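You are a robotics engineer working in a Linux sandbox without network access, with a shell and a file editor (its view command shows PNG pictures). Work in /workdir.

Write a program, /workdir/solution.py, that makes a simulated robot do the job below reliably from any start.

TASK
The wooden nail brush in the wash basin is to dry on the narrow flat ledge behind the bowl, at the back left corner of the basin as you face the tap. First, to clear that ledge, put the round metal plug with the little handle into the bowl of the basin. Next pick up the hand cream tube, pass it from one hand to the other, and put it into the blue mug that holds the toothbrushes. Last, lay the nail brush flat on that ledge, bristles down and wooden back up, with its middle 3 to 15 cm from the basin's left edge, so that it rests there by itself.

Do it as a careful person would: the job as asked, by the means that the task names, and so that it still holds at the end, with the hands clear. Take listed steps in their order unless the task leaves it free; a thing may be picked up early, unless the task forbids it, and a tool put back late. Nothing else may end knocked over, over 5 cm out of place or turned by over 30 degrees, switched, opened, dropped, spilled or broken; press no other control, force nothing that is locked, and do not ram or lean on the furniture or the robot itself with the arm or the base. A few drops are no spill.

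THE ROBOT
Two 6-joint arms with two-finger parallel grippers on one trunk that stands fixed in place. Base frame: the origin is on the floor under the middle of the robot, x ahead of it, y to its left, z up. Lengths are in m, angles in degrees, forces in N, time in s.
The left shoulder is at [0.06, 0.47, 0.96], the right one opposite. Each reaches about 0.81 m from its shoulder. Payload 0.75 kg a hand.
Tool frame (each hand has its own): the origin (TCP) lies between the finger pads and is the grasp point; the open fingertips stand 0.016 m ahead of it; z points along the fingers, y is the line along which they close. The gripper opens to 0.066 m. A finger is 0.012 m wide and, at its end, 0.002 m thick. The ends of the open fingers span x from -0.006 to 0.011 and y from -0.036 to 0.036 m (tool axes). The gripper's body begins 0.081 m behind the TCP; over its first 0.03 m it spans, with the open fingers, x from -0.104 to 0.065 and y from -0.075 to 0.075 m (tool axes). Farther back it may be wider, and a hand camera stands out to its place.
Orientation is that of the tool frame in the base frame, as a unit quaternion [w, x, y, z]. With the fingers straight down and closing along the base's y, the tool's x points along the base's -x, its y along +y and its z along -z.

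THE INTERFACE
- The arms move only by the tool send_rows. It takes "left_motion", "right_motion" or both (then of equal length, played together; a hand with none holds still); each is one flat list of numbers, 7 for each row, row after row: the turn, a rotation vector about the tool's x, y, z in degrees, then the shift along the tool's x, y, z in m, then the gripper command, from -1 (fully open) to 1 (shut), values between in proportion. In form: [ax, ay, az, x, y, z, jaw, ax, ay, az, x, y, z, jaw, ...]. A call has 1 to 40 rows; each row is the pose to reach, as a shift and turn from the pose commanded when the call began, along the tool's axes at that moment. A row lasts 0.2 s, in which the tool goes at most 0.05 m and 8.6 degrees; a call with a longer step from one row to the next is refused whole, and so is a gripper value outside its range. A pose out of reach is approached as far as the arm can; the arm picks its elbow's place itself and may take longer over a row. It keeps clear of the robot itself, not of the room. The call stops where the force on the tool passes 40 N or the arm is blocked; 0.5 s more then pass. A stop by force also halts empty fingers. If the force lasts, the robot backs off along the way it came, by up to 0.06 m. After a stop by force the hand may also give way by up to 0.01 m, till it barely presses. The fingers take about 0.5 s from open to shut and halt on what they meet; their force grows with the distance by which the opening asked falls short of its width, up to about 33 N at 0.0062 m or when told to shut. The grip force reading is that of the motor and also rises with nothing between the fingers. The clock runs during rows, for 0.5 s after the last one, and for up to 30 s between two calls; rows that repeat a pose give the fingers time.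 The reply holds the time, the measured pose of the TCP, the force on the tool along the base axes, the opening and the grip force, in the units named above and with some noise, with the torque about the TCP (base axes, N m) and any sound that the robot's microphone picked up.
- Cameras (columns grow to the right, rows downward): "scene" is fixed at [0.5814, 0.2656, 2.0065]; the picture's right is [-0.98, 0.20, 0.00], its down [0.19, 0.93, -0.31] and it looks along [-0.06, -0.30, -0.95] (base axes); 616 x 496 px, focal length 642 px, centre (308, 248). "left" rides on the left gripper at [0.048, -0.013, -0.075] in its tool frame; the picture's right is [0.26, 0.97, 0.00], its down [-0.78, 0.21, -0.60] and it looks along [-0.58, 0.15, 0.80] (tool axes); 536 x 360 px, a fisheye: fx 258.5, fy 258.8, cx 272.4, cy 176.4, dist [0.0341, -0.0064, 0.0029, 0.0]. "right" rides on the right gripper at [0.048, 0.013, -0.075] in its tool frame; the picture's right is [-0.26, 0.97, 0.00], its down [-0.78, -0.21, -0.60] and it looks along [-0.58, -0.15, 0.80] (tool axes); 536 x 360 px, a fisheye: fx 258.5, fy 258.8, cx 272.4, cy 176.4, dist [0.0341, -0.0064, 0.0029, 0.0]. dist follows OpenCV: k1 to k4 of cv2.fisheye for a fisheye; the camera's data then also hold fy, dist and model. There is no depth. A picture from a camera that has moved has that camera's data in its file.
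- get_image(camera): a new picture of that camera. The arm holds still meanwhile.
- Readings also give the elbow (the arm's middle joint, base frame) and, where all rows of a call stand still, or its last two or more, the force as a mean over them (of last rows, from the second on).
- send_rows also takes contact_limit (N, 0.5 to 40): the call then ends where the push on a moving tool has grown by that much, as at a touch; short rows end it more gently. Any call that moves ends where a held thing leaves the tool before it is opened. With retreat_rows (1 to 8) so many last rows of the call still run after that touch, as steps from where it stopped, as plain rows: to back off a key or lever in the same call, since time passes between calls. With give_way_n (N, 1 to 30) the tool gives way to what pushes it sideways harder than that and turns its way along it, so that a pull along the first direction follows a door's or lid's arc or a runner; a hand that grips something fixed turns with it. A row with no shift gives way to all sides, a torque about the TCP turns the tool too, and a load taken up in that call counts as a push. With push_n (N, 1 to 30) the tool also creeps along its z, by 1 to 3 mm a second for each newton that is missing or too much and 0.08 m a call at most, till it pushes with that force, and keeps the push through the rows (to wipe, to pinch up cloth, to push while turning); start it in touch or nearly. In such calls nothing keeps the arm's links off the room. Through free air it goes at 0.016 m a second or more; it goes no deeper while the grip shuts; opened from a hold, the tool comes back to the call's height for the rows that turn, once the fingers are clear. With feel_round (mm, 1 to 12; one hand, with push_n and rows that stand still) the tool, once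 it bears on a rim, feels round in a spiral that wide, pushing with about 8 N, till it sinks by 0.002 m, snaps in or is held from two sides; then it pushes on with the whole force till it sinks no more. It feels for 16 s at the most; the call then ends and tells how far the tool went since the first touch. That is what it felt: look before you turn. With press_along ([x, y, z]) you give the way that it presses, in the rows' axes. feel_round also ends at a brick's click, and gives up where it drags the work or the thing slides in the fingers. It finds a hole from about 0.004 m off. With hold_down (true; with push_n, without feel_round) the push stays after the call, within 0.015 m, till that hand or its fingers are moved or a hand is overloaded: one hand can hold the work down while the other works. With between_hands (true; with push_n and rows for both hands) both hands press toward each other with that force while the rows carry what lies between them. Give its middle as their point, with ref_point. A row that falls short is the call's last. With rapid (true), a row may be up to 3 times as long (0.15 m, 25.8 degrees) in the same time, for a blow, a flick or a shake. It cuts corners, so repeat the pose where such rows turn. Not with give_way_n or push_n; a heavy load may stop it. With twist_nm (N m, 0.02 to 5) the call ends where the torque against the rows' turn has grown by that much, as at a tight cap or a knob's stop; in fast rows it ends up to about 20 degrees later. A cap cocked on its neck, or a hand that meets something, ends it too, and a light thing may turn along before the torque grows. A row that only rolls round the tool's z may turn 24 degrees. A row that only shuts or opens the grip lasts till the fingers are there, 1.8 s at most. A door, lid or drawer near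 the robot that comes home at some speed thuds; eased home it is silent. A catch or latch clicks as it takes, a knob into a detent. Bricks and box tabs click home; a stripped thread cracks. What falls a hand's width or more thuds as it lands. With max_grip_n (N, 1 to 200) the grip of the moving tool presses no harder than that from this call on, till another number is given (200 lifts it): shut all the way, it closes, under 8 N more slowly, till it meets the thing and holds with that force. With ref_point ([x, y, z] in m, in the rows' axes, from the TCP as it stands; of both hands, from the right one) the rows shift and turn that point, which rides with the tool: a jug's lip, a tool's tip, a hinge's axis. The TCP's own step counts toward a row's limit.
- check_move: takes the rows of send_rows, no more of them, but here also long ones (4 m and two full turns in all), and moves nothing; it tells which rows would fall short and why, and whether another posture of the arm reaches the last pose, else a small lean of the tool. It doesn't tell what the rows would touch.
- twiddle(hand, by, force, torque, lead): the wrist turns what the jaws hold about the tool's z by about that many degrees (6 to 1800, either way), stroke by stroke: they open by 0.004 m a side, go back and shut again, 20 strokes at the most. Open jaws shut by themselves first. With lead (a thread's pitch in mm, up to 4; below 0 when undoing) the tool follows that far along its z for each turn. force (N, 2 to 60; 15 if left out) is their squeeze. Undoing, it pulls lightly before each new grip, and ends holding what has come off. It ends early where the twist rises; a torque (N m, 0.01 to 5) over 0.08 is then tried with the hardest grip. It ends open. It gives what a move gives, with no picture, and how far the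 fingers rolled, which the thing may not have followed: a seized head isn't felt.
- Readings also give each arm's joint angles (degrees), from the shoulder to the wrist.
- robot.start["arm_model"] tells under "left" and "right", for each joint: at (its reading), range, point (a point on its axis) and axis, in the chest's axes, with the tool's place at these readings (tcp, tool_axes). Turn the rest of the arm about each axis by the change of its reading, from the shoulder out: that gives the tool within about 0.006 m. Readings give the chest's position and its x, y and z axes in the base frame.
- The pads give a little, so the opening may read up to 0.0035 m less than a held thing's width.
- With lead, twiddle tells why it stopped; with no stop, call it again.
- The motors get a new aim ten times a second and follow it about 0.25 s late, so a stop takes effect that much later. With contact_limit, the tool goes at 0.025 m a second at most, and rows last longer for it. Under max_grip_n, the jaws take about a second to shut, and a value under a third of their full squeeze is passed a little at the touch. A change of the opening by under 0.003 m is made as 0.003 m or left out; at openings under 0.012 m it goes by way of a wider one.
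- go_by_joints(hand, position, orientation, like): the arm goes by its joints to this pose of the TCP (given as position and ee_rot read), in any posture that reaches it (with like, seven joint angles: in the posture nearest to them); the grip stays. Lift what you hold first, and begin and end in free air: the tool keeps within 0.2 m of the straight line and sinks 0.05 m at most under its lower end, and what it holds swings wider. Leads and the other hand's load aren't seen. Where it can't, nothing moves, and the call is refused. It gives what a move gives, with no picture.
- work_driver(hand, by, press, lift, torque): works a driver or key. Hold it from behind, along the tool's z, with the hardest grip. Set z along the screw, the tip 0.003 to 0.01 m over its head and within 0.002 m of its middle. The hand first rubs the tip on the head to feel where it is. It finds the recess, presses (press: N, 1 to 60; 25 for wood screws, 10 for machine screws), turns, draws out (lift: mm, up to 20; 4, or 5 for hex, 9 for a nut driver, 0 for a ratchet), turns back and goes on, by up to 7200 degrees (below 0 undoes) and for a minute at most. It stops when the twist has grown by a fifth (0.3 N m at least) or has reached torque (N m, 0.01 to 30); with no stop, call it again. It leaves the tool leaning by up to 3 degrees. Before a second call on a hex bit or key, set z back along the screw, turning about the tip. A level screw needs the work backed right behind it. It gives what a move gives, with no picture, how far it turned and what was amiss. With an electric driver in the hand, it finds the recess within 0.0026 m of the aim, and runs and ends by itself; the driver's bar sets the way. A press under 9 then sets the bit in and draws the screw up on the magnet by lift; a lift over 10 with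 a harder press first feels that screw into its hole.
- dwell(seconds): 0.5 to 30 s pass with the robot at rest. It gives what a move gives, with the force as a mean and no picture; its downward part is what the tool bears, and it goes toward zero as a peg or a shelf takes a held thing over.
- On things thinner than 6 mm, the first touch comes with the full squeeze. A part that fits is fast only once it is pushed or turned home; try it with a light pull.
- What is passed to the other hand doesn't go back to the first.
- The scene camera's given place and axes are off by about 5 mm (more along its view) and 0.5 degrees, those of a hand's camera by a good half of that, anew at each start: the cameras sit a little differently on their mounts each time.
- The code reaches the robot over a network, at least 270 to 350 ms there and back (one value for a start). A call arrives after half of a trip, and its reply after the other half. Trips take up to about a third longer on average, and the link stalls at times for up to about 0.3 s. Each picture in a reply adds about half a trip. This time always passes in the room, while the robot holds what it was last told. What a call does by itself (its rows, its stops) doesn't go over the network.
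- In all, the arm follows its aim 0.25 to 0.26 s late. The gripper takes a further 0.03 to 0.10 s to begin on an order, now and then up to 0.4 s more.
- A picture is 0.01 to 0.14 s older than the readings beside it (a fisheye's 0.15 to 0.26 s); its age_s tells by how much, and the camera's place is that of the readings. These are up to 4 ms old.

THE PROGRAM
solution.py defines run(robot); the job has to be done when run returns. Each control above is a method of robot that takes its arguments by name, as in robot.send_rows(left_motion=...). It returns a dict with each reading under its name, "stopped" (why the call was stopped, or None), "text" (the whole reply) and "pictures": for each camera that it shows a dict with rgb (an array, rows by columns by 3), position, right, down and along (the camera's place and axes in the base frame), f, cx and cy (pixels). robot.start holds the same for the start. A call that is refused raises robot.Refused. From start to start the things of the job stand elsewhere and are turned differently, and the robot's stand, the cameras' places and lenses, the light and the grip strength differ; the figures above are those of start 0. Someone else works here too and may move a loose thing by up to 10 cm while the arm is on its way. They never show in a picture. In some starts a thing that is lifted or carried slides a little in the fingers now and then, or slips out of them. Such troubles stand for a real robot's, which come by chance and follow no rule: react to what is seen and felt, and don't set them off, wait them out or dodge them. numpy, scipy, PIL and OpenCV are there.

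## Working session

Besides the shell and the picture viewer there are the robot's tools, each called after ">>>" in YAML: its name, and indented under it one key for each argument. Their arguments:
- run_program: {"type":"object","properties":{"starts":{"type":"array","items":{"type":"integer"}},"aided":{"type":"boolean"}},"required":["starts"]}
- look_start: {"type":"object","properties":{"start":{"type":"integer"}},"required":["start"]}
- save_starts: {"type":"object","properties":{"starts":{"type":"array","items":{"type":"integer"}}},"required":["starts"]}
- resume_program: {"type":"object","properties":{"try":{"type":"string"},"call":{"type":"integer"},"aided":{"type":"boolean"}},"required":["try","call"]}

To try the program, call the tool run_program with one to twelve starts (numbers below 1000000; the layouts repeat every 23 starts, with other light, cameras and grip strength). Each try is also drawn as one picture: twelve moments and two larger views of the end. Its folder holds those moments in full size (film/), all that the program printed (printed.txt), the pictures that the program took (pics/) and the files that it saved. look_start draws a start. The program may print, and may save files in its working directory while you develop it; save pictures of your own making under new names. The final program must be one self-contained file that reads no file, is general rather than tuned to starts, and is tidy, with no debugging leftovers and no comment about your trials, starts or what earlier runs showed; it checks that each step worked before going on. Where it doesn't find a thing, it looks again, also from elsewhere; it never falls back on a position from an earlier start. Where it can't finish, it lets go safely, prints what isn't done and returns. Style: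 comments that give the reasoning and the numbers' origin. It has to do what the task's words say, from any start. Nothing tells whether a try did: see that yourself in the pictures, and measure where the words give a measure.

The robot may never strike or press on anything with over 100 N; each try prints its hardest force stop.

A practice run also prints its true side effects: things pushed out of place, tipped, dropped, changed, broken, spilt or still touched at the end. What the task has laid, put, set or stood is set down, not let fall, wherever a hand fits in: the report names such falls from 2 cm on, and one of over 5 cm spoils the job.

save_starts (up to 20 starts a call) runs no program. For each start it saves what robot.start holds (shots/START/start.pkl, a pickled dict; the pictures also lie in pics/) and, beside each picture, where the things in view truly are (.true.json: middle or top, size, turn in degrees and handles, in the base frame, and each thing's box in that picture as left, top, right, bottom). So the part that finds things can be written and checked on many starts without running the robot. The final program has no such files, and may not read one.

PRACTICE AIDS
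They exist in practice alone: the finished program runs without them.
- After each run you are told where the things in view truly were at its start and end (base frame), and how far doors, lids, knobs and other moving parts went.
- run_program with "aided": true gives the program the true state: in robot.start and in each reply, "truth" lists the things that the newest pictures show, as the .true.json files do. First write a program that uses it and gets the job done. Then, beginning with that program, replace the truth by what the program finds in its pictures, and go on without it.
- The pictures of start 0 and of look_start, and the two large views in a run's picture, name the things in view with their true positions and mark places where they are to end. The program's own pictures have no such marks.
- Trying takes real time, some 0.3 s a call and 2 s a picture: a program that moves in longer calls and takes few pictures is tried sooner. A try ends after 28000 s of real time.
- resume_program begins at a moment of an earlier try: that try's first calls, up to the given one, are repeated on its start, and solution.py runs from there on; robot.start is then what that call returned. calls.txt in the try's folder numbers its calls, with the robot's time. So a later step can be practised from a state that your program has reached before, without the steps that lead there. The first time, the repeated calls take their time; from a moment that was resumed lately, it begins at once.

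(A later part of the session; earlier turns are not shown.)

View /tmp/a.png

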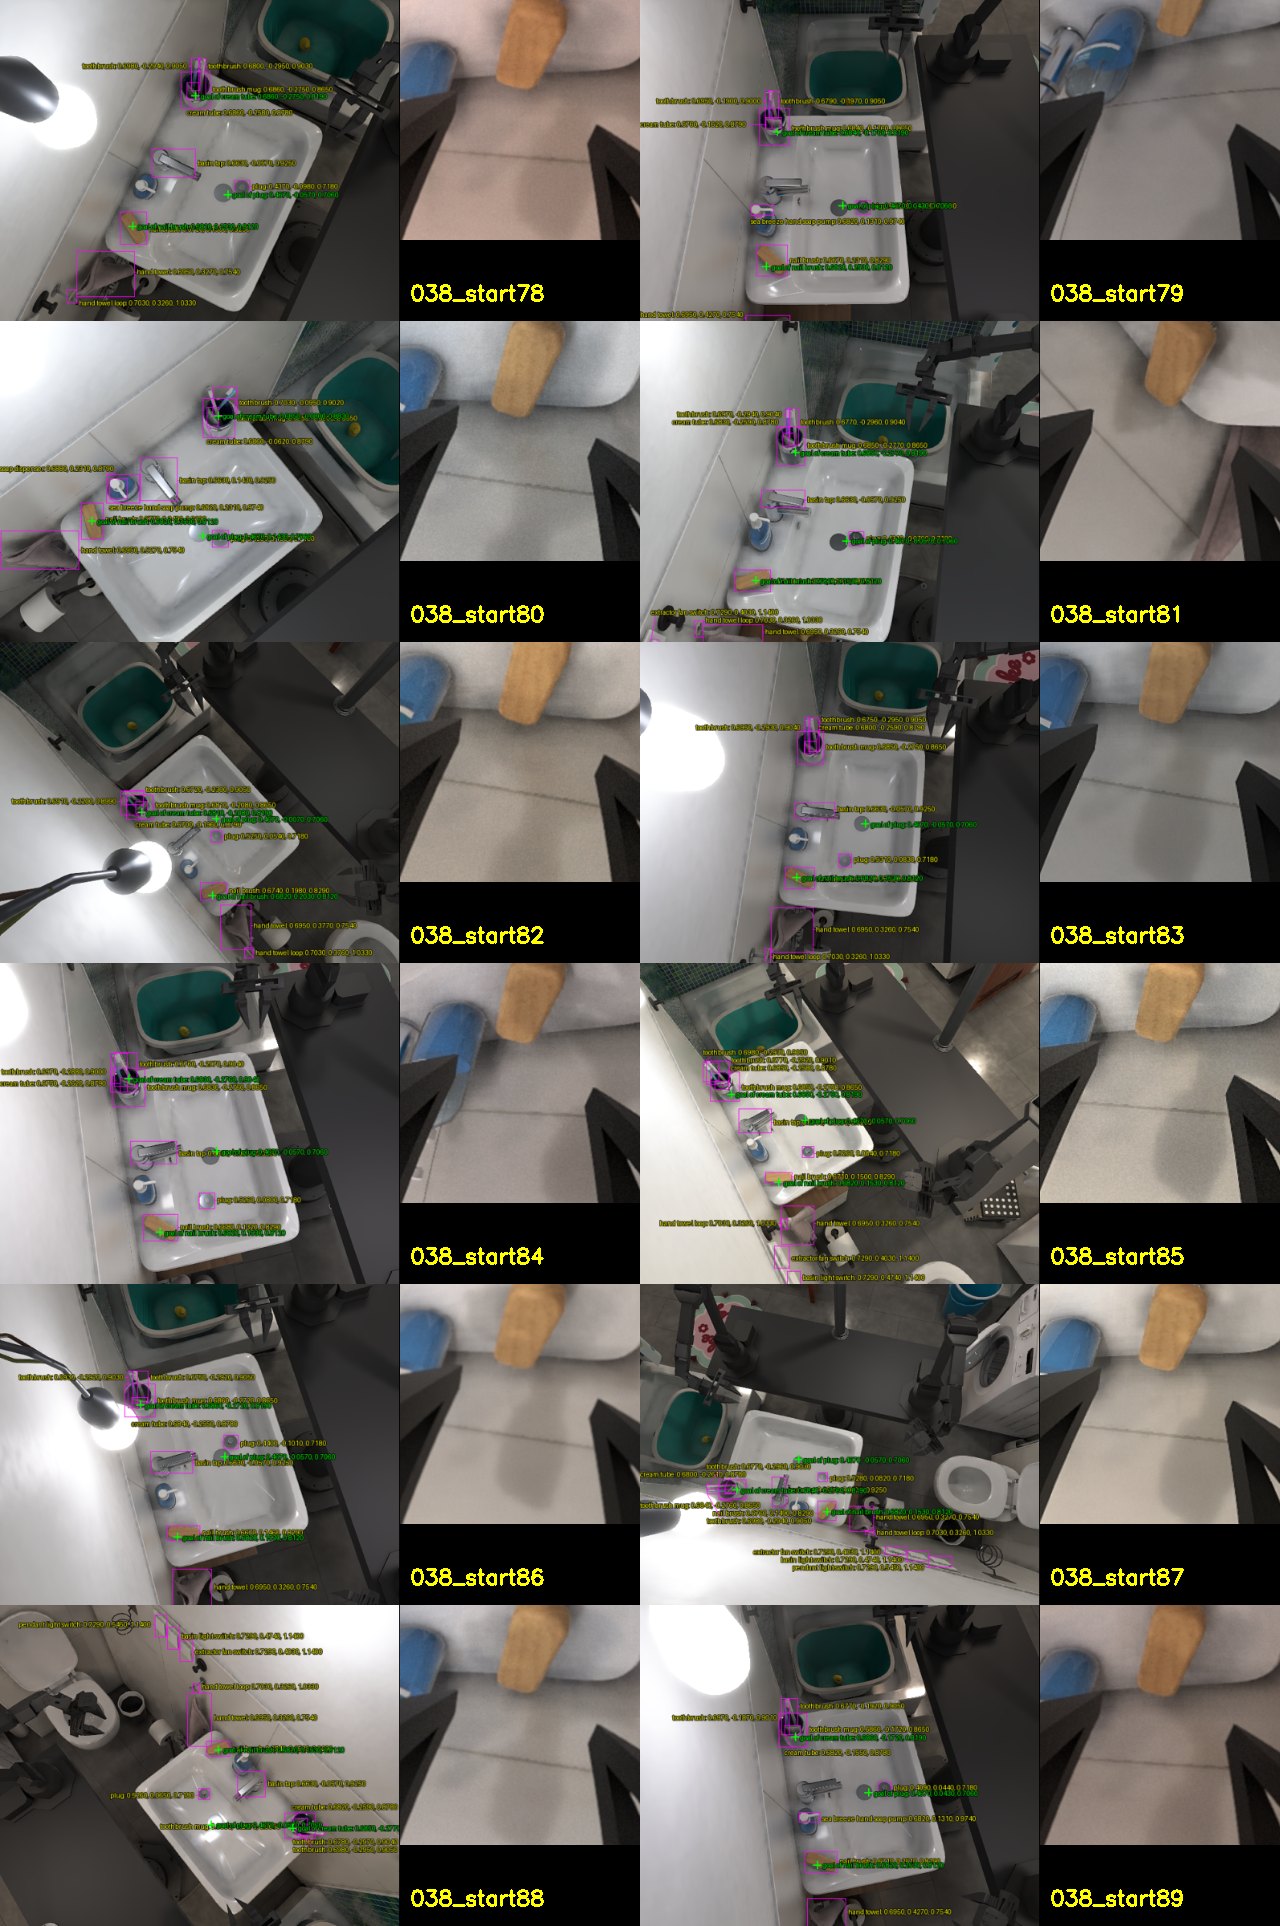

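View /workdir/runs/038_start83/film.png

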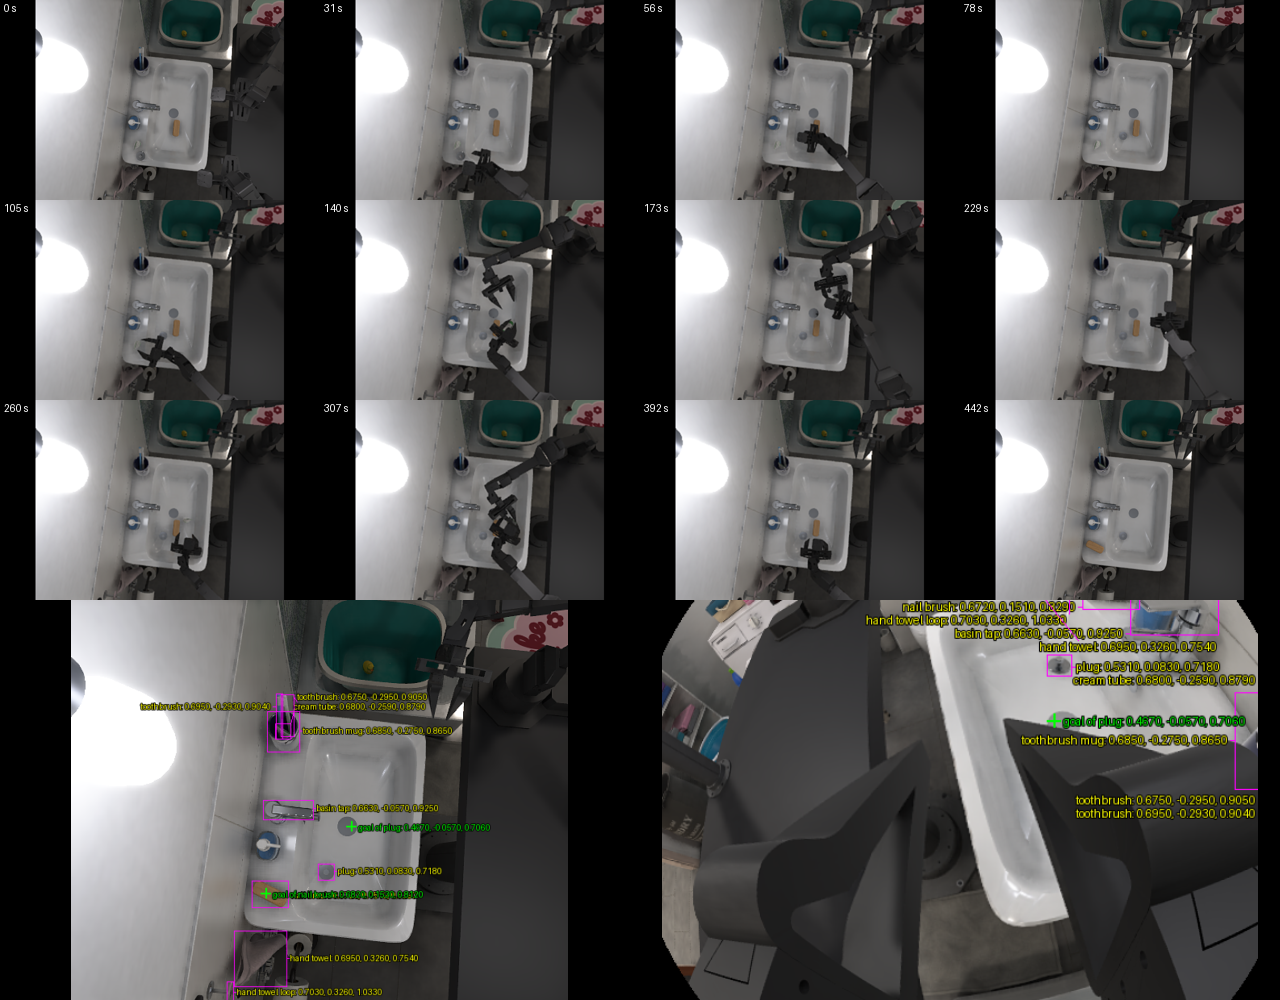

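View /workdir/runs/038_start81/film.png

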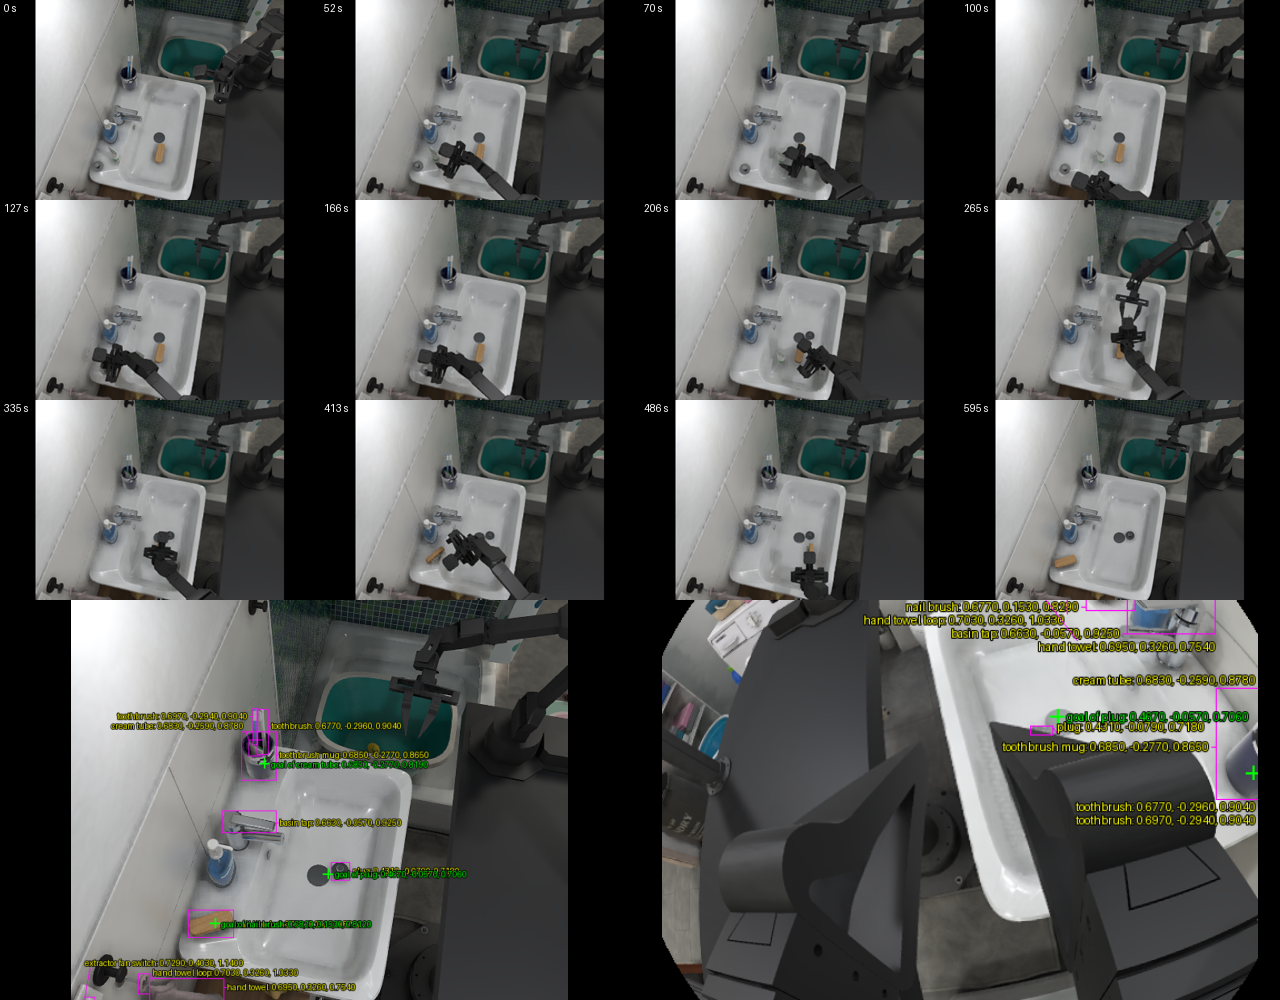

